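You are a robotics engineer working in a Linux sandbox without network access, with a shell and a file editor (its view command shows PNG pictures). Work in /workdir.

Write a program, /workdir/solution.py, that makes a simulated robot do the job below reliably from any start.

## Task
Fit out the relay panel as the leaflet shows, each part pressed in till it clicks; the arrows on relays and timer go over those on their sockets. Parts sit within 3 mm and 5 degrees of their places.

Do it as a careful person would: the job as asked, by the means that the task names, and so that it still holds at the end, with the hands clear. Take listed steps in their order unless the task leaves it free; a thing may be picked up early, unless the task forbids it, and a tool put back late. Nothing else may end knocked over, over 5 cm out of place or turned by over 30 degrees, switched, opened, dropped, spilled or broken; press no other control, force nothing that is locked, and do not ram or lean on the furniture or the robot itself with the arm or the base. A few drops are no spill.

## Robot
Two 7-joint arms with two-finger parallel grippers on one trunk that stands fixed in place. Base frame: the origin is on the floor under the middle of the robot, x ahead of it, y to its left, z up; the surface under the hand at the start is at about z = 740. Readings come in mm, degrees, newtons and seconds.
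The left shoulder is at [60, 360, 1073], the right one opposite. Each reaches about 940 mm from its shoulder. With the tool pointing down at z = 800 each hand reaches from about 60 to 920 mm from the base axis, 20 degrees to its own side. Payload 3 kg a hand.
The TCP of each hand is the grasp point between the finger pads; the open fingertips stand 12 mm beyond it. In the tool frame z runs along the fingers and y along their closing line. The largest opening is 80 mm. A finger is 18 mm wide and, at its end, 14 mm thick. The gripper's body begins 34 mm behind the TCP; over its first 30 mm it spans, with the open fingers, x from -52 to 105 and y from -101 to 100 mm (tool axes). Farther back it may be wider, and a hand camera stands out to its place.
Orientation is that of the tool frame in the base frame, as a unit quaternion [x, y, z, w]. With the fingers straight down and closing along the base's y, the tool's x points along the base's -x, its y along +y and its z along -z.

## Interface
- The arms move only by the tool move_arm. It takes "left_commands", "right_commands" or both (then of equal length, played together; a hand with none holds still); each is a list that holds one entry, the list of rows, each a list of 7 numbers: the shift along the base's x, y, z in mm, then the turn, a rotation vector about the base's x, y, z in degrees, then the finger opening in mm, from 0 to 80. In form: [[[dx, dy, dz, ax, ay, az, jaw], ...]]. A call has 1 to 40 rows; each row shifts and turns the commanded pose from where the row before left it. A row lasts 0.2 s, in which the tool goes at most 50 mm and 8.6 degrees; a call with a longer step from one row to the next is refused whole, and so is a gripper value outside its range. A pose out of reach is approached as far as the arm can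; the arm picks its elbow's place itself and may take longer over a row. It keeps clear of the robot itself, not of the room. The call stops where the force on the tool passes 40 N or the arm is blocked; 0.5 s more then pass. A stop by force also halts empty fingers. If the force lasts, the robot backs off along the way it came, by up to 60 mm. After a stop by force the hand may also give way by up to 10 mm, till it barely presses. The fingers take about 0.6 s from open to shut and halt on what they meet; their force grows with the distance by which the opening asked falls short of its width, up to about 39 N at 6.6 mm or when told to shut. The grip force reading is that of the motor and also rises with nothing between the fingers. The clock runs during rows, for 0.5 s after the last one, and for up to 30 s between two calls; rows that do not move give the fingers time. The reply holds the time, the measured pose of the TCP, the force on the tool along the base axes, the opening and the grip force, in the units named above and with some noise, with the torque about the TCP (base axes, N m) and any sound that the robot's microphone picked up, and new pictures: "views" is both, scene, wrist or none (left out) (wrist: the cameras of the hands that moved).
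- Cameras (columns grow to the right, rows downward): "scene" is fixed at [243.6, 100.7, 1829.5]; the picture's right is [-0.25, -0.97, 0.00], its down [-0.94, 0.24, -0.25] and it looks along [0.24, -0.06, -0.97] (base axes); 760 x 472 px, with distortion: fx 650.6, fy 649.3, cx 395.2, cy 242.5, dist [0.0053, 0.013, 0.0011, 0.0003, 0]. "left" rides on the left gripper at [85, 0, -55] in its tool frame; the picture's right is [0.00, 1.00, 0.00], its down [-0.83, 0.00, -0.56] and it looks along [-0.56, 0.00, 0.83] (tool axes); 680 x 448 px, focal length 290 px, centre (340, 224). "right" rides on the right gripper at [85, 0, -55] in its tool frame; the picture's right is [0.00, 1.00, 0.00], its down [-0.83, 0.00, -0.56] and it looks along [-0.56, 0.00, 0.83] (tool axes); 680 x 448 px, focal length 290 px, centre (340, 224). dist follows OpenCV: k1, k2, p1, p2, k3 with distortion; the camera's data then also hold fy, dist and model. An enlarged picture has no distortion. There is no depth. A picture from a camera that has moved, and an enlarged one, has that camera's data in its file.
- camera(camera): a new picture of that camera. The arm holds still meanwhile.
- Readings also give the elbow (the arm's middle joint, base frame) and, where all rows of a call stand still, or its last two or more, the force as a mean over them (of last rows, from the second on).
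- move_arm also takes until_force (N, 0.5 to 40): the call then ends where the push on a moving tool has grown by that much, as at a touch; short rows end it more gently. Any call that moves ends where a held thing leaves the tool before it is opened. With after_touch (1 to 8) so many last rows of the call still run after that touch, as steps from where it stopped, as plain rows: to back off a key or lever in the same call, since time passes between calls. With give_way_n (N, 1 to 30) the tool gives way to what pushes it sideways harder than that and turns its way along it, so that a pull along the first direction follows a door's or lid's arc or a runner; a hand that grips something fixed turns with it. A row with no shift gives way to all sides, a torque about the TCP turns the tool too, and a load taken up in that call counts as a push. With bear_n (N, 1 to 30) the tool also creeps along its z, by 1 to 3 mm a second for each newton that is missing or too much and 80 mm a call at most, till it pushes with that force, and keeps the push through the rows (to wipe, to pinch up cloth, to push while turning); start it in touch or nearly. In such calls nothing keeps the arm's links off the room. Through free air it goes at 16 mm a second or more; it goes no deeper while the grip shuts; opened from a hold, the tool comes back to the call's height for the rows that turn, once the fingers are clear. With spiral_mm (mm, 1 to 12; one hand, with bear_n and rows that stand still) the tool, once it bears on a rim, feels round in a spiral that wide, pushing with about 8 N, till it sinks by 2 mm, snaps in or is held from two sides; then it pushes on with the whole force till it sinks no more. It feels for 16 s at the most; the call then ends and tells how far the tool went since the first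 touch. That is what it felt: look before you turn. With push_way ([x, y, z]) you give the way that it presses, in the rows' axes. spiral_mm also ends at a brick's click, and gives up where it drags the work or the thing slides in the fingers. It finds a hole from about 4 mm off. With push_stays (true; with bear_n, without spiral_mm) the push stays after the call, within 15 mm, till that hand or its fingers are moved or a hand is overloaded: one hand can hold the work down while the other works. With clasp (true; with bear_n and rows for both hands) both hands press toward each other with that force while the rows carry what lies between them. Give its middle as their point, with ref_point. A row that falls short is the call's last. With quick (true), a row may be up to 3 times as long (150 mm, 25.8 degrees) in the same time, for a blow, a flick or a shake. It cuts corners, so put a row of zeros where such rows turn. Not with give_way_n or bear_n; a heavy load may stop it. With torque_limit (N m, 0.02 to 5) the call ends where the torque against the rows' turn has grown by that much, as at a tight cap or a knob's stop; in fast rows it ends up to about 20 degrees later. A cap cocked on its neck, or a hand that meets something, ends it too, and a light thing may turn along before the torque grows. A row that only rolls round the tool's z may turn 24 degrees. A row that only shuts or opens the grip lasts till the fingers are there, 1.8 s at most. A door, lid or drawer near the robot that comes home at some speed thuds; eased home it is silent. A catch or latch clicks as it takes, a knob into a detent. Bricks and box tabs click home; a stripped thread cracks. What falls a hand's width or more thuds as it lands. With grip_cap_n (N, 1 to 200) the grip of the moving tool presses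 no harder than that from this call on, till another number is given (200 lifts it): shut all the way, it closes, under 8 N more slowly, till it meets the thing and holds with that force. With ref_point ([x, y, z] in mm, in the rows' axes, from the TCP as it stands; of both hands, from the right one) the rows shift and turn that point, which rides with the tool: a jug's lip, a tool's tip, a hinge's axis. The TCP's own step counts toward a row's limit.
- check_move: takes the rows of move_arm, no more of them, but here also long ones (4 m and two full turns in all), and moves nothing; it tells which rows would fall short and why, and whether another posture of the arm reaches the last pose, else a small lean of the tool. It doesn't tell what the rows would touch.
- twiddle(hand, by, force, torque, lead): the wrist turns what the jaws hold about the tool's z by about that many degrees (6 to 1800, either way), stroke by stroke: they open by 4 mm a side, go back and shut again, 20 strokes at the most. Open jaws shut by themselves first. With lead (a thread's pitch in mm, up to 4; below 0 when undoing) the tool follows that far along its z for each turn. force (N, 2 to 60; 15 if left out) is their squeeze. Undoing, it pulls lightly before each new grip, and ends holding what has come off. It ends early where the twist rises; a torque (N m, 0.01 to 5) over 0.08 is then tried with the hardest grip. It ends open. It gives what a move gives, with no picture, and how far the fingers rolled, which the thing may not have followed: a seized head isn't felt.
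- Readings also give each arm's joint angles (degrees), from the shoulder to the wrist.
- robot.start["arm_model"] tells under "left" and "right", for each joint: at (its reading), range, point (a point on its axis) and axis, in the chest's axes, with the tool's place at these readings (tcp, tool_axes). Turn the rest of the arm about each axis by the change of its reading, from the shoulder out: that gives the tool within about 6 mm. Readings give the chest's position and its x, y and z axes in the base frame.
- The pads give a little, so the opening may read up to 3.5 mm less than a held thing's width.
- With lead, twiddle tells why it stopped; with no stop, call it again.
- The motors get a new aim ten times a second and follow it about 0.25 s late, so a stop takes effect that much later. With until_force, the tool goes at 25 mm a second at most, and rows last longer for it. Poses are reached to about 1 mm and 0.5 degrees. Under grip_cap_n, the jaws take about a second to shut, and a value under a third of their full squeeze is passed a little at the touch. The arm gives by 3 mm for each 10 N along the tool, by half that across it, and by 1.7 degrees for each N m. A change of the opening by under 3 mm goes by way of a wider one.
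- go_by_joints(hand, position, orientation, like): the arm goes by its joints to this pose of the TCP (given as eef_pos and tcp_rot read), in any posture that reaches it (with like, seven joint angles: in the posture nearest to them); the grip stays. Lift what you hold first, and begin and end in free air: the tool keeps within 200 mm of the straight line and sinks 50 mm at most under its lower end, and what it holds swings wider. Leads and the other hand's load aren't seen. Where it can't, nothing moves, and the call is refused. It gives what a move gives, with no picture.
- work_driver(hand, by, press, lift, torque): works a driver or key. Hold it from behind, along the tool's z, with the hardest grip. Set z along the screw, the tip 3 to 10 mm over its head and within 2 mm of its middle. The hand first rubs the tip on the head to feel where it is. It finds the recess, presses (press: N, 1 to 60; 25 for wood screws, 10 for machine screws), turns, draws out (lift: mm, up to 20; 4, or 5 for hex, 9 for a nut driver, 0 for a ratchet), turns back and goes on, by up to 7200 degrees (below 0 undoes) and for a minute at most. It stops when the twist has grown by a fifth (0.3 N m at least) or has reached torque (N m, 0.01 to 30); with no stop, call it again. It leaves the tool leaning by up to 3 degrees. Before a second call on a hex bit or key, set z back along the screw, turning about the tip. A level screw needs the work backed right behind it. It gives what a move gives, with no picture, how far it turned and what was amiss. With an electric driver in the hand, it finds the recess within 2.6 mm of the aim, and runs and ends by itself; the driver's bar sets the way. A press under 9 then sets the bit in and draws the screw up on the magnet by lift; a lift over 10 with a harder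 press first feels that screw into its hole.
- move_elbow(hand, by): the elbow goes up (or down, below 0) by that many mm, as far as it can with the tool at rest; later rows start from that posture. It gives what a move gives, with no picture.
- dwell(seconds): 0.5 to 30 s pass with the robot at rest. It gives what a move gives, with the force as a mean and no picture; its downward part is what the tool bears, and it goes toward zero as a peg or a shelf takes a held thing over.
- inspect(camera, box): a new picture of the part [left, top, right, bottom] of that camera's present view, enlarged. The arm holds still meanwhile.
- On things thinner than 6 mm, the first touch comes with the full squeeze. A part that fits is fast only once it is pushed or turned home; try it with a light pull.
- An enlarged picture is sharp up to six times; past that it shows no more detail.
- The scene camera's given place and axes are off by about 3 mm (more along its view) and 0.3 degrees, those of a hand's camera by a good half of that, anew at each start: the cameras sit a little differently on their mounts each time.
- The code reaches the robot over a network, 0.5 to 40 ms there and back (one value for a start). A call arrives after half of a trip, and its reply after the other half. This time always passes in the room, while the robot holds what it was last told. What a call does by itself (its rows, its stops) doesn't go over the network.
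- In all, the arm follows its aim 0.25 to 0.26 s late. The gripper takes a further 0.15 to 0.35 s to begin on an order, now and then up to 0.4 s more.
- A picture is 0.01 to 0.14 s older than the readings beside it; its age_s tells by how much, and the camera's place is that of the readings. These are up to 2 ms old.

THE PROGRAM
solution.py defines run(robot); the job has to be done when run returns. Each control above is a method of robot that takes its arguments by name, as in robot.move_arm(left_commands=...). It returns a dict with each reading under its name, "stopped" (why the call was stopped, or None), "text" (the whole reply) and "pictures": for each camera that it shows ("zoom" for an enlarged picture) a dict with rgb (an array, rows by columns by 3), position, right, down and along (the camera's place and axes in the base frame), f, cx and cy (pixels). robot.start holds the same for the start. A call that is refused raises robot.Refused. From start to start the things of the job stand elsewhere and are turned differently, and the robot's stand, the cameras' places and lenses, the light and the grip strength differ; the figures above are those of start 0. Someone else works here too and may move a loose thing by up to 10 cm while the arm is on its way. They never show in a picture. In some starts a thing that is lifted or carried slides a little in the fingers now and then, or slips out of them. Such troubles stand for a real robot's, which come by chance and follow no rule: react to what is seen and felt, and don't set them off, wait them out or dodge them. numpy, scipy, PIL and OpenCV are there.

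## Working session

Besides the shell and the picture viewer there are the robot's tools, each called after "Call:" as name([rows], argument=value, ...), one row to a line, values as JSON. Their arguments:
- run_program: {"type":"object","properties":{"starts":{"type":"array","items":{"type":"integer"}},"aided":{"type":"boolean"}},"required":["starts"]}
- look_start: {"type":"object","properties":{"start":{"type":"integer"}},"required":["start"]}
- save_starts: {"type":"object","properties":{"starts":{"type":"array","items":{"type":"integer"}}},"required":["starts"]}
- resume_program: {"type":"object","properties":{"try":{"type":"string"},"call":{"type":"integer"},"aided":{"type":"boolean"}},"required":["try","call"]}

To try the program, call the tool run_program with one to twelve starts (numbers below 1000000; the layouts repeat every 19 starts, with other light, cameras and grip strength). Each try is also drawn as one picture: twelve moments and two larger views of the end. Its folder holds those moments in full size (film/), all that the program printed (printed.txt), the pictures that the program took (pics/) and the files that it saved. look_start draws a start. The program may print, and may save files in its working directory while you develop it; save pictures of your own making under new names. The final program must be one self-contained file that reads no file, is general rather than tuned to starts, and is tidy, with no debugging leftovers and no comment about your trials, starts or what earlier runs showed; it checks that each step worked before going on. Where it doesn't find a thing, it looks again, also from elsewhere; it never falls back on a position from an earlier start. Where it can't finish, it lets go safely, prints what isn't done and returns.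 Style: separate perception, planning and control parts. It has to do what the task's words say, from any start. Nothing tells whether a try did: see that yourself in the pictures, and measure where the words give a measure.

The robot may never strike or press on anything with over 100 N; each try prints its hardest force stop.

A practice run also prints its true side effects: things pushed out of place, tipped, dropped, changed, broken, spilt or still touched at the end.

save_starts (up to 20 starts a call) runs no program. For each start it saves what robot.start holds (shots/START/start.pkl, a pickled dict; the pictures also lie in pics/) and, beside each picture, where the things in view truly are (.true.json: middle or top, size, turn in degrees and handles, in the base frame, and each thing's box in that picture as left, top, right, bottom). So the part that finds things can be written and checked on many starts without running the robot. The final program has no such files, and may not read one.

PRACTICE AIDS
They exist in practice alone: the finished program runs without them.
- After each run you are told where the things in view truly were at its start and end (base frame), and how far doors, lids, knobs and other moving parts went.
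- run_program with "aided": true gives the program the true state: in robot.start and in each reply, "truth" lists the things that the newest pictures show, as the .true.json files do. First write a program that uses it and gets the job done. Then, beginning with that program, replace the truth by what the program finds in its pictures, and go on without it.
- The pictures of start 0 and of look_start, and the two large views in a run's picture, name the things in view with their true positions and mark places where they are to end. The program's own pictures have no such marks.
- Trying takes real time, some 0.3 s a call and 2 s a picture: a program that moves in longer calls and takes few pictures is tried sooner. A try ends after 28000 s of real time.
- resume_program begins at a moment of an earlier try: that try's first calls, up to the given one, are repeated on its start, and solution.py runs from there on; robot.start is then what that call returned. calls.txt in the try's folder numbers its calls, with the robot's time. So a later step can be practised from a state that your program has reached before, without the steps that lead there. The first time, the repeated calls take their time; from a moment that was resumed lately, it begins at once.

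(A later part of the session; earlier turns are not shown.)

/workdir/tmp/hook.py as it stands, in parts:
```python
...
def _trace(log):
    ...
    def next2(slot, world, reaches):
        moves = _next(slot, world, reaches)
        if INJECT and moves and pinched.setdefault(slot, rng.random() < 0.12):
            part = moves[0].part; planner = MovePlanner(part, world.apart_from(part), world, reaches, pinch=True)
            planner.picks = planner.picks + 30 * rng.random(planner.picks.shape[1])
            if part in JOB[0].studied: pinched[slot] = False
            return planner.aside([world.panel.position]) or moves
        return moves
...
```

```bash
cd /workdir; cat tmp/lg.sh; sh tmp/lg.sh 027_start122 296 356 200 | grep -v -E "check_move|camera|inspect" | cut -c1-210 | head -70
```

```text
#!/bin/bash
# lg.sh run from_call to_call [width]
awk -v a=$2 -v b=$3 '/^#[0-9]+/{n=substr($1,2)+0} n>=a&&n<=b' /workdir/runs/$1/log.txt | grep -v "inspect\|camera\|check_move $\|disturbed False" | sed 's/stopped in row \([0-9]*\) ([a-z]* hand): the force on the tool changed.*the comma/STOP\1/' | cut -c1-${4:-190}
< choose Move(fuse cover@[538.0, 523.1, 791.7]y-30.5t90.0 left grasp[0.0, -2.8, -16.2] lean146.2 w73.8 gap3.0  rel3.0 -> [537.0, 522.0, 765.5]y30.0t180.0 None c-6.7)  [33.6s]
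< in_slot False [538.0, 523.1, 791.7]y-30.5t90.0 seat [604.1, 144.4, 779.3]y-88.5t0.0 [0.0s]
> pick Move(fuse cover@[538.0, 523.1, 791.7]y-30.5t90.0 left grasp[0.0, -2.8, -16.2] lean146.2 w73.8 gap3.0  rel3.0 -> [537.0, 522.0, 765.5]y30.0t180.0 None c-6.7)
#297 t466 l n8 d[-10.1, -5.5, -9.7] uf0 -> [570.2, 532.3, 928.1] F[0.1, 0.1, -0.1] w80.1 
#298 t468 l n8 d[-10.1, -5.5, -9.7] uf0 -> [560.5, 526.3, 918.4] F[0.1, 0.8, -0.2] w80.1 
#299 t471 l n8 d[-10.1, -5.5, -9.7] uf0 -> [550.3, 520.8, 908.7] F[0.4, -0.5, 0.0] w80.1 
#300 t473 l n8 d[-10.1, -5.5, -9.7] uf0 -> [539.5, 515.5, 898.7] F[0.5, 0.2, -0.5] w80.1 
#301 t475 l n8 d[-10.1, -5.5, -9.7] uf0 -> [529.0, 510.7, 889.6] F[-0.2, 0.5, -0.9] w80.1 
#302 t478 l n11 d[0.0, 0.0, -52.8] uf6 -> [530.3, 510.9, 837.4] F[-0.1, 1.3, 0.7] w80.1 
#303 t479 l n3 d[0.0, 0.0, 0.0] uf0 -> [530.2, 510.9, 837.3] F[-0.2, 0.2, -0.4] w80.1 
< hover S(fuse cover@[537.6, 523.2, 791.7]y-30.7t90.0 c0.86 e0.82) from [538.0, 523.1, 791.7]y-30.5t90.0
#305 t480 l n2 d[-0.6, -0.3, -5.3] uf5 -> [529.4, 509.4, 831.7] F[-0.3, 0.0, -0.6] w80.1 
#306 t482 l n6 d[-0.0, -0.0, -22.1] uf5 -> [529.5, 509.6, 809.6] F[-0.3, 0.6, 0.0] w80.1 
#307 t484 l n8 d[-0.0, -0.1, -15.0] uf5 -> [529.2, 509.7, 794.5] F[0.6, -1.2, -0.2] w80.1 
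#308 t485 l n3 d[0.0, 0.0, 0.0] uf0 -> [529.3, 509.6, 794.7] F[0.9, 0.8, 0.9] w73.5 
#309 t487 l n8 d[0.0, 0.0, 22.0] uf20 -> [528.9, 510.0, 816.6] F[-0.4, -0.8, 0.3] w64.3 
! pick the fuse cover is not in the fingers
PRINT fuse cover: the fuse cover is not in the fingers
> empty_hand
#310 t488 l n3 d[0.0, 0.0, 0.0] uf0 -> [528.9, 510.0, 816.6] F[0.3, 0.8, 0.6] w0.1 stopped in row 3 (left hand): the held thing left the tool; the commanded pose is now the measu
PRINT The fuse cover is out of the fingers.
#311 t490 l n3 d[0.0, 0.0, 0.0] uf0 -> [528.9, 510.0, 816.6] F[0.2, -0.1, 0.7] w7.9 
#312 t493 l n11 d[0.0, 0.0, 53.4] uf10 -> [528.5, 509.9, 870.6] F[0.8, -0.4, -0.2] w7.9 
> look_round [528.9, 510.0, 816.6]
#313 t495 l n3 d[0.0, 0.0, 0.0] uf0 -> [528.6, 509.8, 870.6] F[0.0, -0.1, 0.0] w80.1 
#315 t498 l n8 d[-8.3, 24.6, 22.9] uf0 -> [520.7, 534.1, 893.9] F[0.7, 0.7, 0.2] w80.1 
#316 t500 l n8 d[-8.3, 24.6, 22.9] uf0 -> [512.0, 559.6, 916.8] F[-0.5, -0.3, 0.5] w80.1 
#317 t502 l n8 d[-8.3, 24.6, 22.9] uf0 -> [504.0, 584.2, 939.9] F[0.4, -0.1, -0.2] w80.1 
#318 t504 l n8 d[-8.3, 24.6, 22.9] uf0 -> [495.6, 609.3, 963.1] F[-1.3, -0.4, -0.8] w80.1 
#319 t506 l n8 d[-8.3, 24.6, 22.9] uf0 -> [487.5, 634.0, 985.8] F[0.7, -1.3, 0.3] w80.1 
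#322 t509 l n9 d[79.2, -247.6, 0.0] uf0 -> [566.1, 385.7, 985.7] F[-0.2, -0.6, -0.4] w80.1 
#325 t512 l n7 d[61.3, 156.1, -10.6] uf0 -> [628.6, 542.1, 975.2] F[-0.2, 0.0, -0.2] w80.1 
#328 t514 l n6 d[-101.9, -32.6, 11.8] uf0 -> [526.1, 509.4, 986.6] F[-0.3, -0.4, 0.1] w80.1 
#329 t516 l n6 d[-101.9, -32.6, 11.8] uf0 -> [424.5, 477.0, 997.3] F[-0.2, -0.5, -0.2] w80.1 
< examine S(fuse cover@[552.7, 549.0, 761.4]y-29.2t180.0 c0.55 e0.69)  [3.7s]
< find (S(fuse cover@[552.7, 549.0, 761.4]y-29.2t180.0 c0.55 e0.69), [])  [4.0s]
< update None leaflet@[921.2, -40.5, 740.0]y-87.2t0.0 | panel@[607.2, 48.3, 740.0]y-88.3t0.0 | fuse board@[580.0, 341.1, 740.0]y-87.2t0.0 | relay board@[608.4, -258.8, 740.0]y-104.6t0.0 | timer@[422.4
> settle_doubts
> choose fuse cover
> study fuse cover@[552.7, 549.0, 761.4]y-29.2t180.0
#333 t536 l n8 d[84.6, 173.5, -91.4] uf0 -> [508.5, 650.8, 907.2] F[0.2, -0.3, 0.1] w80.1 
#336 t538 l n8 d[78.8, -205.4, 0.0] uf0 -> [587.8, 445.2, 906.9] F[0.0, 0.4, -0.2] w80.1 
#339 t540 l n6 d[7.3, 120.6, 0.0] uf0 -> [594.5, 565.8, 907.2] F[0.8, -0.7, -0.4] w80.1 
< examine S(fuse cover@[550.6, 547.8, 765.6]y-29.3t180.0 c0.52 e0.85)  [2.6s]
< study True  [13.8s]
SABOTAGE done fuse cover@[550.6, 547.8, 765.6]y-29.3t180.0
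< choose Move(fuse cover@[550.6, 547.8, 765.6]y-29.3t180.0 left grasp[0.0, -2.8, -16.2] lean146.2 w73.8 gap3.0  rel3.0 -> [591.0, 378.0, 801.9]y-150.0t90.0 None c53.0)  [58.7s]
< in_slot False [550.6, 547.8, 765.6]y-29.3t180.0 seat [604.4, 144.2, 779.3]y-88.3t0.0 [0.0s]
> pick Move(fuse cover@[550.6, 547.8, 765.6]y-29.3t180.0 left grasp[0.0, -2.8, -16.2] lean146.2 w73.8 gap3.0  rel3.0 -> [591.0, 378.0, 801.9]y-150.0t90.0 None c53.0)
#342 t556 l n6 d[-14.3, -5.0, -26.5] uf0 -> [580.7, 560.5, 880.7] F[-0.9, -0.7, 0.1] w80.1 
#343 t557 l n6 d[-14.3, -5.0, -26.5] uf0 -> [565.7, 556.5, 854.7] F[0.2, -0.7, 1.2] w80.1 
#344 t559 l n6 d[-14.3, -5.0, -26.5] uf0 -> [551.9, 550.6, 828.2] F[0.9, 0.0, 0.6] w80.1 
#345 t560 l n1 d[0.0, 0.0, -3.3] uf6 -> [551.6, 550.7, 824.6] F[-0.9, 0.2, -0.4] w80.1 
#346 t561 l n3 d[0.0, 0.0, 0.0] uf0 -> [551.6, 550.7, 824.7] F[0.6, 0.5, -0.4] w80.1 
< hover S(fuse cover@[550.7, 548.0, 765.6]y-29.3t180.0 c0.47 e0.81) from [550.6, 547.8, 765.6]y-29.3t180.0
#348 t562 l n2 d[0.2, 0.0, -5.3] uf5 -> [551.4, 550.6, 818.5] F[0.0, -0.7, -0.4] w80.1 
#349 t564 l n6 d[0.2, -0.1, -21.9] uf5 -> [551.4, 550.9, 797.1] F[0.3, -0.8, -0.1] w80.1 
#350 t566 l n8 d[0.2, -0.2, -15.1] uf5 -> [551.8, 551.3, 782.1] F[-0.1, -0.6, -0.8] w80.1 
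#351 t568 l n3 d[0.0, 0.0, 0.0] uf0 -> [551.8, 551.3, 782.0] F[0.0, 0.2, 0.9] w73.7 
#352 t570 l n8 d[0.0, 0.0, 22.0] uf20 -> [551.9, 550.8, 804.3] F[0.3, -0.8, -0.9] w73.7 
#353 t573 l n11 d[4.8, -24.5, 14.6] uf0 -> [556.9, 526.2, 818.8] F[-0.1, 0.1, -0.6] w73.7 
#354 t575 l n11 d[4.8, -24.5, 14.6] uf0 -> [559.8, 506.5, 829.5] F[-0.7, -0.9, -0.3] w0.0 stopped in row 9 (left hand): the held thing left the tool; the commanded pose is now the measu
PRINT fuse cover: the part left the fingers on the way
> empty_hand
#355 t576 l n3 d[0.0, 0.0, 0.0] uf0 -> [560.0, 506.8, 829.3] F[0.1, -0.1, -0.2] w0.0 
PRINT The fuse cover is out of the fingers.
#356 t578 l n3 d[0.0, 0.0, 0.0] uf0 -> [560.0, 506.8, 829.3] F[1.1, -0.2, -0.7] w8.2 
```

```bash
cd /workdir; sed -i 's/if INJECT and moves and pinched.setdefault(slot, rng.random() < 0.12)/if False and moves and pinched.setdefault(slot, rng.random() < 0.12)/' tmp/hook.py; python3 build.py dev 0.35 3
```

```text
2438 lines
```

Call:
run_program(starts=[124,125,126,127,128,129,130,131], aided=true)

```text
start 124: the program ran to its end; ended at 1007 s after 559 calls; force stops 0; side effects: none; picture: runs/028_start124/film.png
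truly, at the start (base frame, mm): relay panel middle [634.0, -15.0, 759.0], turned -89.0 degrees; cartridge fuse middle [765.0, 88.0, 747.0], turned 125.0 degrees; cartridge fuse middle [460.0, 74.0, 747.0], turned 54.0 degrees; cartridge fuse middle [582.0, 190.0, 757.0], turned 103.0 degrees; fuse cover middle [764.0, 233.0, 772.0], turned -23.0 degrees; amber relay middle [641.0, -388.0, 781.0], turned 66.0 degrees; amber relay middle [779.0, -221.0, 771.0], turned 84.0 degrees; amber relay middle [526.0, -348.0, 781.0], turned 122.0 degrees; blue timer middle [751.0, -304.0, 774.0], turned -26.0 degrees; green terminal plug middle [502.0, -68.0, 754.0], turned -50.0 degrees; orange terminal plug middle [479.0, -324.0, 755.0], turned 96.0 degrees; relay board middle [624.0, -290.0, 752.0], turned -90.0 degrees; fuse board middle [617.0, 275.0, 750.0], turned -88.0 degrees
truly, at the end (base frame, mm): relay panel middle [634.0, -15.0, 759.0], turned -89.0 degrees; cartridge fuse middle [666.0, 81.0, 773.0], turned 91.0 degrees; cartridge fuse middle [633.0, 81.0, 773.0], turned 91.0 degrees; cartridge fuse middle [600.0, 81.0, 773.0], turned 91.0 degrees; fuse cover middle [697.0, 127.0, 786.0], turned -152.0 degrees; amber relay middle [641.0, -388.0, 781.0], turned 66.0 degrees; amber relay middle [779.0, -221.0, 771.0], turned 84.0 degrees; amber relay middle [526.0, -348.0, 781.0], turned 122.0 degrees; blue timer middle [751.0, -304.0, 774.0], turned -26.0 degrees; green terminal plug middle [502.0, -68.0, 754.0], turned -50.0 degrees; orange terminal plug middle [479.0, -324.0, 755.0], turned 96.0 degrees
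#102 middle fuse: the hand met something on the way
#103 The fuse is out of the fingers.
#223 front fuse: the hand met something on the way
#224 The fuse is out of the fingers.
#307 fuse cover: the hand met something on the way
#308 The fuse cover is out of the fingers.
#351 fuse cover: no free way for the hand
#393 fuse cover: no free way for the hand
#556 Given up: the fuse cover could not be fitted
#559 Not done: fuse cover, relay K1, relay K2, relay K3, timer, green plug X1, orange plug X2
real 1715 cpu 461

start 125: the program ran to its end; ended at 1496 s after 920 calls; force stops 0; side effects: none; picture: runs/028_start125/film.png
truly, at the start (base frame, mm): relay panel middle [640.0, -99.0, 759.0], turned -88.0 degrees; cartridge fuse middle [486.0, 51.0, 747.0], turned -100.0 degrees; cartridge fuse middle [783.0, -74.0, 747.0], turned 159.0 degrees; cartridge fuse middle [717.0, 238.0, 757.0], turned -83.0 degrees; fuse cover middle [549.0, 225.0, 775.0], turned 67.0 degrees; amber relay middle [512.0, -156.0, 757.0], turned 136.0 degrees; amber relay middle [602.0, -510.0, 771.0], turned 138.0 degrees; amber relay middle [487.0, -259.0, 757.0], turned 61.0 degrees; blue timer middle [459.0, -328.0, 774.0], turned 141.0 degrees; green terminal plug middle [779.0, -381.0, 754.0], turned 53.0 degrees; orange terminal plug middle [461.0, -397.0, 755.0], turned -145.0 degrees; relay board middle [623.0, -384.0, 752.0], turned -89.0 degrees; fuse board middle [624.0, 170.0, 750.0], turned -90.0 degrees
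truly, at the end (base frame, mm): relay panel middle [640.0, -98.0, 759.0], turned -88.0 degrees; cartridge fuse middle [669.0, -2.0, 773.0], turned -88.0 degrees; cartridge fuse middle [603.0, -3.0, 773.0], turned 92.0 degrees; cartridge fuse middle [636.0, -3.0, 773.0], turned -88.0 degrees; fuse cover middle [636.0, -3.0, 779.0], turned 93.0 degrees; amber relay middle [605.0, -90.0, 787.0], turned -88.0 degrees; amber relay middle [673.0, -87.0, 787.0], turned -88.0 degrees; amber relay middle [676.0, -151.0, 787.0], turned -87.0 degrees; blue timer middle [608.0, -154.0, 789.0], turned -88.0 degrees; green terminal plug middle [675.0, -213.0, 768.0], turned -87.0 degrees; orange terminal plug middle [615.0, -216.0, 767.0], turned -88.0 degrees
#267 relay K1: the hand met something on the way
#268 The relay is out of the fingers.
#403 relay K2: the hand met something on the way
#404 The relay is out of the fingers.
#548 relay K3: the hand met something on the way
#706 timer: the hand met something on the way
#707 The timer is out of the fingers.
#829 orange plug X2: the hand met something on the way
#830 The orange plug is out of the fingers.
#920 All parts are home.
real 1880 cpu 340

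start 126: the program ran to its end; ended at 1630 s after 997 calls; force stops 0; side effects: none; picture: runs/028_start126/film.png
truly, at the start (base frame, mm): relay panel middle [510.0, 84.0, 759.0], turned -88.0 degrees; cartridge fuse middle [326.0, 257.0, 747.0], turned -114.0 degrees; cartridge fuse middle [331.0, 98.0, 747.0], turned 140.0 degrees; cartridge fuse middle [390.0, 181.0, 747.0], turned -47.0 degrees; fuse cover middle [493.0, 398.0, 775.0], turned -170.0 degrees; amber relay middle [642.0, -150.0, 757.0], turned -110.0 degrees; amber relay middle [311.0, 176.0, 771.0], turned 178.0 degrees; amber relay middle [404.0, -310.0, 771.0], turned 149.0 degrees; blue timer middle [477.0, -274.0, 784.0], turned -144.0 degrees; green terminal plug middle [369.0, -59.0, 754.0], turned 153.0 degrees; orange terminal plug middle [607.0, -220.0, 755.0], turned -122.0 degrees; relay board middle [474.0, -190.0, 752.0], turned -90.0 degrees; fuse board middle [441.0, 387.0, 750.0], turned -79.0 degrees; relay panel leaflet middle [812.0, 19.0, 873.0], turned -81.0 degrees
truly, at the end (base frame, mm): relay panel middle [509.0, 84.0, 759.0], turned -88.0 degrees; cartridge fuse middle [506.0, 180.0, 773.0], turned -88.0 degrees; cartridge fuse middle [539.0, 181.0, 773.0], turned 92.0 degrees; cartridge fuse middle [473.0, 179.0, 773.0], turned -88.0 degrees; fuse cover middle [506.0, 180.0, 779.0], turned -88.0 degrees; amber relay middle [475.0, 93.0, 787.0], turned -88.0 degrees; amber relay middle [543.0, 95.0, 787.0], turned -88.0 degrees; amber relay middle [545.0, 31.0, 787.0], turned -88.0 degrees; blue timer middle [477.0, 29.0, 789.0], turned -88.0 degrees; green terminal plug middle [543.0, -31.0, 767.0], turned -88.0 degrees; orange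 terminal plug middle [483.0, -33.0, 767.0], turned -88.0 degrees
#144 back fuse: the hand met something on the way
#145 The fuse is out of the fingers.
#226 front fuse: the hand met something on the way
#227 The fuse is out of the fingers.
#346 relay K1: the hand met something on the way
#347 The relay is out of the fingers.
#561 timer: the hand met something on the way
#562 The timer is out of the fingers.
#726 green plug X1: the hand met something on the way
#727 The green plug is out of the fingers.
#763 green plug X1: things do not lie as they did
#937 orange plug X2: the hand met something on the way
#938 The orange plug is out of the fingers.
#997 All parts are home.
real 2009 cpu 381

start 127: the program ran to its end; ended at 2110 s after 1309 calls; force stops 0; side effects: rp relay on the floor; picture: runs/028_start127/film.png
truly, at the start (base frame, mm): relay panel middle [608.0, 26.0, 759.0], turned 11.0 degrees; cartridge fuse middle [428.0, 201.0, 747.0], turned -18.0 degrees; cartridge fuse middle [410.0, 90.0, 747.0], turned -146.0 degrees; cartridge fuse middle [537.0, 370.0, 757.0], turned -6.0 degrees; fuse cover middle [654.0, 379.0, 775.0], turned -5.0 degrees; amber relay middle [410.0, -157.0, 771.0], turned 78.0 degrees; amber relay middle [432.0, -274.0, 771.0], turned -86.0 degrees; amber relay middle [591.0, -374.0, 781.0], turned -40.0 degrees; blue timer middle [716.0, -277.0, 774.0], turned -172.0 degrees; green terminal plug middle [665.0, -170.0, 747.0], turned -172.0 degrees; orange terminal plug middle [460.0, -124.0, 755.0], turned -72.0 degrees; relay board middle [574.0, -290.0, 752.0], turned -90.0 degrees; fuse board middle [602.0, 279.0, 750.0], turned -87.0 degrees; relay panel leaflet middle [912.0, -64.0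, 873.0], turned -89.0 degrees
truly, at the end (base frame, mm): relay panel middle [608.0, 26.0, 759.0], turned 11.0 degrees; cartridge fuse middle [514.0, 7.0, 773.0], turned 11.0 degrees; cartridge fuse middle [508.0, 40.0, 773.0], turned -169.0 degrees; cartridge fuse middle [521.0, -25.0, 773.0], turned -169.0 degrees; fuse cover middle [514.0, 7.0, 779.0], turned -169.0 degrees; amber relay middle [270.0, 154.0, 17.0], turned 50.0 degrees; amber relay middle [591.0, 57.0, 787.0], turned 11.0 degrees; amber relay middle [654.0, 70.0, 787.0], turned 12.0 degrees; blue timer middle [716.0, -277.0, 774.0], turned -172.0 degrees; green terminal plug middle [665.0, -170.0, 747.0], turned -172.0 degrees; orange terminal plug middle [464.0, -131.0, 755.0], turned -82.0 degrees
#183 front fuse: the hand met something on the way
#184 The fuse is out of the fingers.
#265 fuse cover: the part left the fingers on the way
#266 The fuse cover is out of the fingers.
#307 fuse cover: the hand met something on the way
#308 The fuse cover is out of the fingers.
#350 fuse cover: the fuse cover is not seen in the fingers
#438 relay K1: the hand met something on the way
#439 The relay is out of the fingers.
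#566 relay K2: the hand met something on the way
#567 The relay is out of the fingers.
#689 relay K2: things do not lie as they did
#788 relay K2: the part left the fingers on the way
#879 relay K2: the part left the fingers on the way
#1027 relay K3: no relay is found
#1087 relay K3: no relay is found
#1173 relay K3: no way is seen to bring the relay
#1196 relay K3: no way is seen to bring the relay
#1306 Given up: the relay K3 could not be fitted
#1309 Not done: relay K3, timer, green plug X1, orange plug X2
real 2437 cpu 546

start 128: the program ran to its end; ended at 1870 s after 1168 calls; force stops 0; side effects: none; picture: runs/028_start128/film.png
truly, at the start (base frame, mm): relay panel middle [665.0, -91.0, 759.0], turned 173.0 degrees; cartridge fuse middle [743.0, 60.0, 747.0], turned 179.0 degrees; cartridge fuse middle [532.0, 86.0, 747.0], turned 125.0 degrees; cartridge fuse middle [530.0, 172.0, 747.0], turned -108.0 degrees; fuse cover middle [729.0, 212.0, 775.0], turned -80.0 degrees; amber relay middle [795.0, -281.0, 771.0], turned 76.0 degrees; amber relay middle [635.0, -382.0, 781.0], turned 70.0 degrees; amber relay middle [511.0, -288.0, 771.0], turned 22.0 degrees; blue timer middle [779.0, -411.0, 784.0], turned -85.0 degrees; green terminal plug middle [603.0, -254.0, 754.0], turned -124.0 degrees; orange terminal plug middle [507.0, -399.0, 755.0], turned -81.0 degrees; relay board middle [674.0, -390.0, 752.0], turned -90.0 degrees; fuse board middle [674.0, 170.0, 750.0], turned -90.0 degrees
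truly, at the end (base frame, mm): relay panel middle [664.0, -91.0, 759.0], turned 173.0 degrees; cartridge fuse middle [764.0, -70.0, 773.0], turned -7.0 degrees; cartridge fuse middle [760.0, -103.0, 773.0], turned -7.0 degrees; cartridge fuse middle [756.0, -136.0, 773.0], turned 173.0 degrees; fuse cover middle [760.0, -103.0, 779.0], turned -7.0 degrees; amber relay middle [670.0, -126.0, 787.0], turned 173.0 degrees; amber relay middle [607.0, -118.0, 787.0], turned 173.0 degrees; amber relay middle [678.0, -59.0, 787.0], turned 173.0 degrees; blue timer middle [615.0, -51.0, 789.0], turned 173.0 degrees; green terminal plug middle [545.0, -107.0, 767.0], turned 173.0 degrees; orange terminal plug middle [553.0, -47.0, 767.0], turned 173.0 degrees
#106 middle fuse: the hand met something on the way
#107 The fuse is out of the fingers.
#190 back fuse: the hand met something on the way
#191 The fuse is out of the fingers.
#316 front fuse: the hand met something on the way
#405 fuse cover: the hand met something on the way
#406 The fuse cover is out of the fingers.
#457 fuse cover: the fuse cover is not in the fingers
#458 The fuse cover is out of the fingers.
#546 relay K1: the hand met something on the way
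#547 The relay is out of the fingers.
#640 relay K2: the hand met something on the way
#641 The relay is out of the fingers.
#726 relay K3: the hand met something on the way
#976 green plug X1: the hand met something on the way
#977 The green plug is out of the fingers.
#1168 All parts are home.
real 2183 cpu 395

start 129: the program ran to its end; ended at 1380 s after 918 calls; force stops 0; side effects: none; picture: runs/028_start129/film.png
truly, at the start (base frame, mm): relay panel middle [551.0, -14.0, 759.0], turned -87.0 degrees; cartridge fuse middle [313.0, 126.0, 747.0], turned -102.0 degrees; cartridge fuse middle [333.0, 221.0, 747.0], turned 129.0 degrees; cartridge fuse middle [595.0, 253.0, 757.0], turned 79.0 degrees; fuse cover middle [411.0, 375.0, 771.0], turned 108.0 degrees; amber relay middle [335.0, -279.0, 771.0], turned -116.0 degrees; amber relay middle [360.0, -84.0, 771.0], turned 157.0 degrees; amber relay middle [303.0, -201.0, 771.0], turned 97.0 degrees; blue timer middle [389.0, -8.0, 774.0], turned -106.0 degrees; green terminal plug middle [532.0, -364.0, 764.0], turned 5.0 degrees; orange terminal plug middle [499.0, -421.0, 747.0], turned 55.0 degrees; relay board middle [462.0, -291.0, 752.0], turned -92.0 degrees; fuse board middle [505.0, 270.0, 750.0], turned -88.0 degrees; relay panel leaflet middle [765.0, -28.0, 873.0], turned -94.0 degrees
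truly, at the end (base frame, mm): relay panel middle [550.0, -14.0, 759.0], turned -87.0 degrees; cartridge fuse middle [546.0, 82.0, 773.0], turned -87.0 degrees; cartridge fuse middle [579.0, 84.0, 773.0], turned 93.0 degrees; cartridge fuse middle [513.0, 80.0, 773.0], turned 93.0 degrees; fuse cover middle [546.0, 82.0, 779.0], turned 93.0 degrees; amber relay middle [587.0, -66.0, 787.0], turned -87.0 degrees; amber relay middle [584.0, -2.0, 787.0], turned -87.0 degrees; amber relay middle [516.0, -6.0, 787.0], turned -87.0 degrees; blue timer middle [519.0, -69.0, 789.0], turned -87.0 degrees; green terminal plug middle [586.0, -128.0, 768.0], turned -87.0 degrees; orange terminal plug middle [526.0, -131.0, 767.0], turned -87.0 degrees
#104 middle fuse: the hand met something on the way
#105 The fuse is out of the fingers.
#236 front fuse: the hand met something on the way
#237 The fuse is out of the fingers.
#317 fuse cover: the hand met something on the way
#318 The fuse cover is out of the fingers.
#471 relay K3: the hand met something on the way
#472 The relay is out of the fingers.
#513 relay K3: the part left the fingers on the way
#514 The relay is out of the fingers.
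#647 timer: the hand met something on the way
#648 The timer is out of the fingers.
#730 green plug X1: the part left the fingers on the way
#731 The green plug is out of the fingers.
#859 orange plug X2: the hand met something on the way
#860 The orange plug is out of the fingers.
#918 All parts are home.
real 1628 cpu 243

start 130: the program ran to its end; ended at 2121 s after 1285 calls; force stops 0; side effects: none; picture: runs/028_start130/film.png
truly, at the start (base frame, mm): relay panel middle [517.0, -99.0, 759.0], turned -83.0 degrees; cartridge fuse middle [673.0, 112.0, 747.0], turned 114.0 degrees; cartridge fuse middle [383.0, 69.0, 747.0], turned 119.0 degrees; cartridge fuse middle [444.0, 258.0, 757.0], turned 81.0 degrees; fuse cover middle [571.0, 286.0, 773.0], turned 69.0 degrees; amber relay middle [360.0, -292.0, 771.0], turned -46.0 degrees; amber relay middle [366.0, -438.0, 771.0], turned -160.0 degrees; amber relay middle [533.0, -293.0, 781.0], turned -34.0 degrees; blue timer middle [637.0, -335.0, 784.0], turned 65.0 degrees; green terminal plug middle [510.0, -519.0, 747.0], turned 16.0 degrees; orange terminal plug middle [548.0, -465.0, 764.0], turned -54.0 degrees; relay board middle [524.0, -390.0, 752.0], turned -90.0 degrees; fuse board middle [524.0, 170.0, 750.0], turned -90.0 degrees; relay panel leaflet middle [851.0, 11.0, 873.0], turned -89.0 degrees
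truly, at the end (base frame, mm): relay panel middle [516.0, -99.0, 759.0], turned -83.0 degrees; cartridge fuse middle [471.0, -8.0, 773.0], turned 97.0 degrees; cartridge fuse middle [537.0, 0.0, 773.0], turned 97.0 degrees; cartridge fuse middle [504.0, -4.0, 773.0], turned 97.0 degrees; fuse cover middle [504.0, -4.0, 779.0], turned -83.0 degrees; amber relay middle [481.0, -93.0, 787.0], turned -83.0 degrees; amber relay middle [556.0, -149.0, 787.0], turned -83.0 degrees; amber relay middle [548.0, -85.0, 787.0], turned -83.0 degrees; blue timer middle [488.0, -157.0, 789.0], turned -84.0 degrees; green terminal plug middle [559.0, -211.0, 768.0], turned -83.0 degrees; orange terminal plug middle [500.0, -218.0, 767.0], turned -83.0 degrees
#100 middle fuse: the hand met something on the way
#101 The fuse is out of the fingers.
#179 back fuse: the hand met something on the way
#180 The fuse is out of the fingers.
#254 front fuse: the fuse is not in the fingers
#329 front fuse: the fuse is not in the fingers
#443 fuse cover: the hand met something on the way
#444 The fuse cover is out of the fingers.
#505 fuse cover: the fuse cover is not home
#582 relay K1: the hand met something on the way
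#583 The relay is out of the fingers.
#707 relay K2: the hand met something on the way
#708 The relay is out of the fingers.
#791 relay K3: the hand met something on the way
#965 timer: the hand met something on the way
#966 The timer is out of the fingers.
#1062 green plug X1: the hand met something on the way
#1063 The green plug is out of the fingers.
#1105 green plug X1: the part left the fingers on the way
#1106 The green plug is out of the fingers.
#1285 All parts are home.
real 2457 cpu 577

start 131: the program ran to its end; ended at 1998 s after 1267 calls; force stops 0; side effects: none; picture: runs/028_start131/film.png
truly, at the start (base frame, mm): relay panel middle [548.0, 36.0, 759.0], turned 161.0 degrees; cartridge fuse middle [609.0, 240.0, 757.0], turned -133.0 degrees; cartridge fuse middle [484.0, 389.0, 753.0], turned 81.0 degrees; fuse cover middle [564.0, 362.0, 775.0], turned -24.0 degrees; amber relay middle [542.0, -176.0, 771.0], turned -110.0 degrees; amber relay middle [431.0, -143.0, 771.0], turned 99.0 degrees; amber relay middle [384.0, -352.0, 771.0], turned 7.0 degrees; blue timer middle [595.0, -347.0, 784.0], turned 102.0 degrees; green terminal plug middle [659.0, -122.0, 754.0], turned 77.0 degrees; orange terminal plug middle [524.0, -121.0, 755.0], turned 21.0 degrees; fuse board middle [524.0, 270.0, 750.0], turned -90.0 degrees; relay panel leaflet middle [842.0, 6.0, 873.0], turned -90.0 degrees; relay board middle [533.0, -297.0, 752.0], turned -93.0 degrees
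truly, at the end (base frame, mm): relay panel middle [548.0, 36.0, 759.0], turned 161.0 degrees; cartridge fuse middle [650.0, 36.0, 773.0], turned -19.0 degrees; cartridge fuse middle [639.0, 5.0, 773.0], turned 161.0 degrees; cartridge fuse middle [628.0, -26.0, 773.0], turned 161.0 degrees; fuse cover middle [639.0, 5.0, 779.0], turned -19.0 degrees; amber relay middle [546.0, 1.0, 787.0], turned 161.0 degrees; amber relay middle [568.0, 65.0, 787.0], turned 161.0 degrees; amber relay middle [486.0, 21.0, 787.0], turned 161.0 degrees; blue timer middle [508.0, 86.0, 789.0], turned 162.0 degrees; green terminal plug middle [428.0, 45.0, 767.0], turned 161.0 degrees; orange terminal plug middle [448.0, 102.0, 768.0], turned 161.0 degrees
#107 middle fuse: the hand met something on the way
#108 The fuse is out of the fingers.
#188 back fuse: the hand met something on the way
#189 The fuse is out of the fingers.
#317 front fuse: the hand met something on the way
#431 fuse cover: the hand met something on the way
#432 The fuse cover is out of the fingers.
#517 relay K1: the hand met something on the way
#518 The relay is out of the fingers.
#593 relay K2: the hand met something on the way
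#594 The relay is out of the fingers.
#726 relay K3: the hand met something on the way
#892 timer: the hand met something on the way
#893 The timer is out of the fingers.
#936 timer: the part left the fingers on the way
#937 The timer is out of the fingers.
#1027 green plug X1: the hand met something on the way
#1028 The green plug is out of the fingers.
#1205 orange plug X2: the hand met something on the way
#1206 The orange plug is out of the fingers.
#1267 All parts are home.
real 2267 cpu 437
```

```bash
cd /workdir; cat tmp/l2.sh; sh tmp/lg.sh 028_start124 300 560 230 | grep -v "^#" | cut -c1-230 | head -80
```

```text
#!/bin/bash
/workdir/tmp/lg.sh $1 $2 $3 400 | grep -v "^#[0-9]* t[0-9]* [lr] n[0-9]* d.* uf0 [^S]*$\|joints\|settle_doubts\|in_slot False\|< choose Move\|> choose\|< update\|refit_panel True\|empty_hand\|< study True\|< find" | sed 's/ from \[.*//; s/ \[[0-9.]*s\]//' | cut -c1-${4:-175}
INJECT fuse cover [681.5, 136.3, 860.8]
PRINT fuse cover: the hand met something on the way
> empty_hand
PRINT The fuse cover is out of the fingers.
> look_round [681.5, 136.3, 860.8]
< examine S(fuse cover@[697.8, 126.4, 785.4]y-152.0t32.2 c0.87 e0.72)  [2.8s]
< find (S(fuse cover@[697.8, 126.4, 785.4]y-152.0t32.2 c0.87 e0.72), [])  [2.9s]
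< update None leaflet@[978.4, -56.5, 740.0]y-90.8t0.0 | panel@[635.1, -14.8, 740.0]y-89.3t0.0 | fuse board@[616.8, 275.4, 740.0]y-88.0t0.0 | relay board@[625.5, -289.4, 740.0]y-89.9t0.0 | timer@[753.1, -303.7, 773.0]y-25.1t0.0 | r
> settle_doubts
> choose fuse cover
> study fuse cover@[697.8, 126.4, 785.4]y-152.0t32.2
< examine S(fuse cover@[697.6, 126.1, 785.7]y27.5t31.6 c0.85 e0.69)  [24.0s]
< examine S(fuse cover@[697.4, 126.4, 785.7]y-152.2t31.8 c0.89 e0.73)  [50.6s]
< study True  [102.7s]
< choose Move(fuse cover@[697.4, 126.4, 785.7]y-152.2t31.8 left grasp[0.0, 0.0, 22.0] lean0.0 w13.6 gap8.0  rel8.0 -> [633.9, 81.2, 779.3]y-89.3t0.0 fuse cover c6.6)  [115.4s]
< in_slot False [697.4, 126.4, 785.7]y-152.2t31.8 seat [633.9, 81.2, 779.3]y-89.3t0.0 [0.0s]
> pick Move(fuse cover@[697.4, 126.4, 785.7]y-152.2t31.8 left grasp[0.0, 0.0, 22.0] lean0.0 w13.6 gap8.0  rel8.0 -> [633.9, 81.2, 779.3]y-89.3t0.0 fuse cover c6.6)
! pick no free way for the hand
PRINT fuse cover: no free way for the hand
> empty_hand
> look_round [697.4, 126.4, 785.7]
< update None leaflet@[978.1, -56.4, 740.0]y-90.9t0.0 | panel@[634.9, -14.9, 740.0]y-89.4t0.0 | fuse board@[616.3, 275.0, 740.0]y-88.1t0.0 | relay board@[625.0, -289.4, 740.0]y-89.9t0.0 | timer@[752.5, -304.3, 772.7]y-25.1t0.0 | r
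> settle_doubts
> choose fuse cover
> study fuse cover@[698.0, 125.9, 784.7]y-151.9t32.1
< examine S(fuse cover@[697.4, 126.2, 785.9]y28.0t31.9 c0.85 e0.74)  [59.3s]
< examine S(fuse cover@[697.4, 126.4, 786.1]y28.0t32.0 c0.89 e0.75)  [147.9s]
< study True  [246.6s]
< choose Move(fuse cover@[697.4, 126.4, 786.1]y28.0t32.0 left grasp[0.0, 0.0, 22.0] lean0.0 w13.6 gap8.0  rel8.0 -> [633.8, 81.1, 779.3]y-89.4t0.0 fuse cover c6.7)  [262.3s]
< in_slot False [697.4, 126.4, 786.1]y28.0t32.0 seat [633.8, 81.1, 779.3]y-89.4t0.0 [0.0s]
> pick Move(fuse cover@[697.4, 126.4, 786.1]y28.0t32.0 left grasp[0.0, 0.0, 22.0] lean0.0 w13.6 gap8.0  rel8.0 -> [633.8, 81.1, 779.3]y-89.4t0.0 fuse cover c6.7)
! pick no free way for the hand
PRINT fuse cover: no free way for the hand
> empty_hand
> look_round [697.4, 126.4, 786.1]
< update None leaflet@[977.7, -56.7, 740.0]y-90.9t0.0 | panel@[635.0, -14.9, 740.0]y-89.3t0.0 | fuse board@[616.7, 275.2, 740.0]y-88.1t0.0 | relay board@[625.5, -289.5, 740.0]y-89.9t0.0 | timer@[752.3, -302.9, 773.9]y-24.5t0.0 | r
> settle_doubts
> choose fuse cover
> study fuse cover@[697.6, 126.3, 785.5]y27.7t32.3
< examine S(fuse cover@[697.5, 126.2, 785.7]y27.7t31.8 c0.85 e0.74)  [68.1s]
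< examine S(fuse cover@[697.3, 126.4, 785.9]y27.9t31.9 c0.88 e0.72)  [145.8s]
< study True  [246.9s]
< choose Move(fuse cover@[697.3, 126.4, 785.9]y27.9t31.9 left grasp[0.0, 0.0, 22.0] lean0.0 w13.6 gap8.0  rel8.0 -> [633.8, 81.0, 779.3]y-89.3t0.0 fuse cover c6.6)  [259.2s]
< in_slot False [697.3, 126.4, 785.9]y27.9t31.9 seat [633.8, 81.0, 779.3]y-89.3t0.0 [0.0s]
> pick Move(fuse cover@[697.3, 126.4, 785.9]y27.9t31.9 left grasp[0.0, 0.0, 22.0] lean0.0 w13.6 gap8.0  rel8.0 -> [633.8, 81.0, 779.3]y-89.3t0.0 fuse cover c6.6)
! pick no free way for the hand
PRINT fuse cover: no free way for the hand
> empty_hand
> look_round [697.3, 126.4, 785.9]
< update None leaflet@[978.1, -56.7, 740.0]y-90.8t0.0 | panel@[635.1, -15.0, 740.0]y-89.3t0.0 | fuse board@[616.8, 275.2, 740.0]y-88.1t0.0 | relay board@[625.5, -289.9, 740.0]y-89.9t0.0 | timer@[753.3, -304.9, 772.7]y-24.7t0.0 | r
> settle_doubts
> choose fuse cover
> study fuse cover@[697.7, 126.2, 785.6]y27.9t32.2
< examine S(fuse cover@[697.4, 126.3, 785.8]y27.9t31.9 c0.85 e0.76)  [20.3s]
< study True  [29.3s]
< choose Move(fuse cover@[697.4, 126.3, 785.8]y27.9t31.9 left grasp[0.0, 0.0, 22.0] lean0.0 w13.6 gap8.0  rel8.0 -> [633.9, 81.0, 779.3]y-89.3t0.0 fuse cover c6.7)  [35.9s]
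< in_slot False [697.4, 126.3, 785.8]y27.9t31.9 seat [633.9, 81.0, 779.3]y-89.3t0.0 [0.0s]
> pick Move(fuse cover@[697.4, 126.3, 785.8]y27.9t31.9 left grasp[0.0, 0.0, 22.0] lean0.0 w13.6 gap8.0  rel8.0 -> [633.9, 81.0, 779.3]y-89.3t0.0 fuse cover c6.7)
! pick no free way for the hand
PRINT fuse cover: no free way for the hand
> empty_hand
> look_round [697.4, 126.3, 785.8]
< update None leaflet@[977.7, -56.9, 740.0]y-90.9t0.0 | panel@[635.0, -15.2, 740.0]y-89.3t0.0 | fuse board@[616.6, 274.9, 740.0]y-88.1t0.0 | relay board@[625.4, -289.8, 740.0]y-89.9t0.0 | timer@[752.5, -303.6, 773.6]y-25.1t0.0 | r
> settle_doubts
> choose fuse cover
> study fuse cover@[697.5, 126.2, 785.6]y27.7t32.1
< examine S(fuse cover@[697.6, 126.3, 785.9]y27.9t31.9 c0.84 e0.75)  [24.9s]
< study True  [32.4s]
< choose Move(fuse cover@[697.6, 126.3, 785.9]y27.9t31.9 left grasp[0.0, 0.0, 22.0] lean0.0 w13.6 gap8.0  rel8.0 -> [633.8, 80.8, 779.3]y-89.3t0.0 fuse cover c6.7)  [40.5s]
< in_slot False [697.6, 126.3, 785.9]y27.9t31.9 seat [633.8, 80.8, 779.3]y-89.3t0.0 [0.0s]
> pick Move(fuse cover@[697.6, 126.3, 785.9]y27.9t31.9 left grasp[0.0, 0.0, 22.0] lean0.0 w13.6 gap8.0  rel8.0 -> [633.8, 80.8, 779.3]y-89.3t0.0 fuse cover c6.7)
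! pick no free way for the hand
PRINT fuse cover: no free way for the hand
> empty_hand
> look_round [697.6, 126.3, 785.9]
< update None leaflet@[978.0, -56.9, 740.0]y-90.9t0.0 | panel@[635.0, -15.0, 740.0]y-89.3t0.0 | fuse board@[616.7, 275.2, 740.0]y-88.1t0.0 | relay board@[625.4, -289.7, 740.0]y-89.9t0.0 | timer@[752.7, -303.4, 773.5]y-25.0t0.0 | r
> settle_doubts
> choose fuse cover
> study fuse cover@[697.6, 126.2, 785.9]y27.8t32.2
< examine S(fuse cover@[697.4, 126.4, 785.9]y27.7t31.8 c0.85 e0.73)  [39.3s]
```

```bash
cd /workdir; sh tmp/lg.sh 028_start127 430 1100 230 | grep -E "^(INJECT|PRINT|> pick|!|< examine|< hover|< fit_in|> let_go|> put_down)" | sed -E 's/grasp\[[^]]*\]//' | cut -c1-190 | head -90
```

```text
< hover S(relay@[409.7, -156.8, 771.3]y77.9t0.0 c0.73 e0.87) from [409.9, -156.5, 771.3]y78.3t0.0
INJECT relay [481.9, -71.7, 861.9]
PRINT relay K1: the hand met something on the way
PRINT The relay is out of the fingers.
< examine S(relay@[621.6, -295.2, 769.0]y-55.1t24.9 c-0.31 e0.31)  [13.3s]
< examine S(relay@[627.7, -220.0, 773.8]y-32.4t79.7 c-0.28 e0.32)  [15.6s]
< examine S(relay@[573.3, -354.6, 768.7]y33.7t177.5 c-0.24 e0.47)  [15.3s]
< examine S(relay@[615.5, -208.3, 782.6]y-129.3t88.1 c-0.25 e0.32)  [20.0s]
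< examine S(orange plug@[463.7, -130.5, 754.4]y-82.4t0.0 c0.60 e0.79)  [18.2s]
< examine S(relay@[432.2, -273.9, 770.7]y-86.4t0.0 c0.76 e0.92)  [5.9s]
> pick Move(relay@[432.2, -273.9, 770.7]y-86.4t0.0 left  lean0.0 w34.0 gap8.0  rel8.0 -> [591.4, 57.6, 787.0]y11.1t0.0 relay K1 c0.4)
< hover S(relay@[432.2, -273.8, 770.7]y-86.7t0.0 c0.75 e0.91) from [432.2, -273.9, 770.7]y-86.4t0.0
< fit_in_hand S(relay@[592.3, 57.8, 829.3]y11.3t0.3 c0.75 e0.94) from [591.7, 57.7, 828.8]y11.3t0.3 [2.6s]
< fit_in_hand S(relay@[591.3, 57.2, 807.2]y11.3t0.4 c0.69 e0.92) from [591.6, 57.3, 806.9]y11.3t0.4 [1.4s]
> let_go
PRINT relay K1: home
< examine S(relay@[591.3, -373.7, 781.3]y-40.4t0.0 c0.77 e0.94)  [4.1s]
> pick Move(relay@[591.3, -373.7, 781.3]y-40.4t0.0 right  lean0.0 w34.0 gap8.0  rel8.0 -> [654.3, 69.5, 787.0]y11.1t0.0 relay K2 c0.0)
< hover S(relay@[590.9, -373.6, 781.3]y-39.9t0.0 c0.77 e0.91) from [591.3, -373.7, 781.3]y-40.4t0.0
INJECT relay [652.9, 58.1, 865.7]
PRINT relay K2: the hand met something on the way
PRINT The relay is out of the fingers.
< examine S(relay@[632.7, 22.0, 783.6]y121.6t101.3 c0.51 e0.59)  [8.6s]
< examine S(relay@[629.5, 11.1, 779.4]y12.2t64.1 c0.61 e0.91)  [13.0s]
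> pick Move(relay@[629.5, 11.1, 779.4]y12.2t64.1 left  lean56.3 w34.0 gap8.0  rel8.0 -> [555.0, 135.0, 771.4]y90.0t0.0 None c26.9)
< hover S(relay@[629.7, 11.0, 779.4]y11.7t64.1 c0.12 e0.88) from [629.5, 11.1, 779.4]y12.2t64.1
< fit_in_hand S(relay@[555.9, 136.1, 815.3]y90.0t0.1 c0.57 e0.95) from [555.7, 136.1, 815.5]y90.0t0.1 [0.7s]
> put_down
> let_go
< examine S(relay@[554.3, 134.3, 771.2]y89.9t0.0 c0.76 e0.94)  [1.6s]
> pick Move(relay@[554.3, 134.3, 771.2]y89.9t0.0 left  lean0.0 w34.0 gap8.0  rel8.0 -> [654.1, 69.7, 787.0]y11.1t0.0 relay K2 c0.0)
< hover S(relay@[552.9, 132.2, 771.2]y85.4t0.0 c-0.86 e0.22) from [554.3, 134.3, 771.2]y89.9t0.0
! pick things do not lie as they did
PRINT relay K2: things do not lie as they did
< examine S(relay@[487.3, 125.4, 756.4]y97.7t90.0 c0.72 e0.90)  [3.5s]
< examine S(relay@[569.9, -217.0, 778.8]y177.4t17.9 c-0.22 e0.40)  [2.7s]
< examine S(relay@[627.5, -324.0, 783.1]y-133.4t40.7 c-0.10 e0.24)  [3.7s]
< examine S(relay@[625.3, -274.6, 785.9]y88.2t16.2 c0.20 e0.56)  [3.5s]
< examine S(relay@[631.5, -284.1, 793.5]y-173.5t161.0 c-0.12 e0.61)  [3.0s]
< examine S(relay@[622.7, -294.7, 772.2]y-61.6t12.7 c-0.34 e0.29)  [6.3s]
< examine S(relay@[487.1, 125.3, 757.2]y174.9t90.0 c0.84 e0.92)  [2.4s]
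> pick Move(relay@[487.1, 125.3, 757.2]y174.9t90.0 left  lean90.0 w62.8 gap8.0  rel8.0 -> [600.0, 315.0, 767.0]y45.0t90.0 None c34.3)
< hover S(relay@[487.1, 126.0, 757.2]y-5.1t90.0 c0.83 e0.90) from [487.1, 125.3, 757.2]y174.9t90.0
PRINT relay K2: the part left the fingers on the way
PRINT The relay is out of the fingers.
< examine S(relay@[598.7, 314.1, 767.0]y177.6t90.0 c0.68 e0.89)  [3.0s]
< examine S(relay@[598.7, 314.1, 766.5]y177.2t90.0 c0.73 e0.92)  [3.2s]
> pick Move(relay@[598.7, 314.1, 766.5]y177.2t90.0 left  lean56.3 w34.0 gap8.0  rel8.0 -> [564.0, 306.0, 781.4]y-120.0t0.0 None c15.6)
< hover S(relay@[599.3, 313.1, 766.5]y178.3t90.0 c0.33 e0.88) from [598.7, 314.1, 766.5]y177.2t90.0
PRINT relay K2: the part left the fingers on the way
PRINT The relay is out of the fingers.
< examine S(relay@[599.6, 329.7, 767.0]y-126.2t90.0 c0.72 e0.88)  [6.3s]
< examine S(relay@[599.6, 329.8, 767.0]y-174.5t90.0 c0.77 e0.91)  [3.7s]
> pick Move(relay@[599.6, 329.8, 767.0]y-174.5t90.0 left  lean56.3 w34.0 gap8.0  rel8.0 -> [564.0, 306.0, 781.4]y-120.0t0.0 None c15.6)
< hover S(relay@[599.6, 330.2, 767.0]y-174.0t90.0 c0.41 e0.79) from [599.6, 329.8, 767.0]y-174.5t90.0
< fit_in_hand S(relay@[563.0, 305.5, 823.0]y-120.0t0.2 c0.73 e0.96) from [563.0, 305.7, 823.6]y-120.0t0.2 [0.9s]
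> put_down
> let_go
< examine S(relay@[563.6, 306.9, 780.9]y-120.0t0.0 c0.79 e0.94)  [1.6s]
> pick Move(relay@[563.6, 306.9, 780.9]y-120.0t0.0 left  lean0.0 w34.0 gap8.0  rel8.0 -> [654.2, 69.9, 787.0]y11.1t0.0 relay K2 c0.0)
< hover S(relay@[563.7, 307.1, 780.9]y-120.0t0.0 c0.77 e0.91) from [563.6, 306.9, 780.9]y-120.0t0.0
< fit_in_hand S(relay@[654.4, 69.2, 830.5]y11.0t0.3 c0.83 e0.93) from [654.0, 69.2, 829.7]y11.0t0.3 [0.8s]
< fit_in_hand S(relay@[654.3, 69.7, 807.2]y11.0t0.2 c0.76 e0.93) from [654.3, 69.6, 807.3]y11.0t0.2 [0.9s]
> let_go
PRINT relay K2: home
! choose no relay is found
PRINT relay K3: no relay is found
< examine S(relay@[688.5, -294.8, 784.2]y-2.5t57.2 c-0.32 e0.62)  [3.9s]
< examine S(relay@[562.2, -230.3, 767.0]y95.2t4.2 c-0.25 e0.29)  [2.7s]
< examine S(relay@[631.2, -252.9, 783.0]y130.5t75.2 c-0.19 e0.31)  [1.5s]
< examine S(relay@[683.0, -251.3, 798.0]y-89.1t0.0 c-0.46 e0.53)  [1.6s]
! choose no relay is found
PRINT relay K3: no relay is found
```

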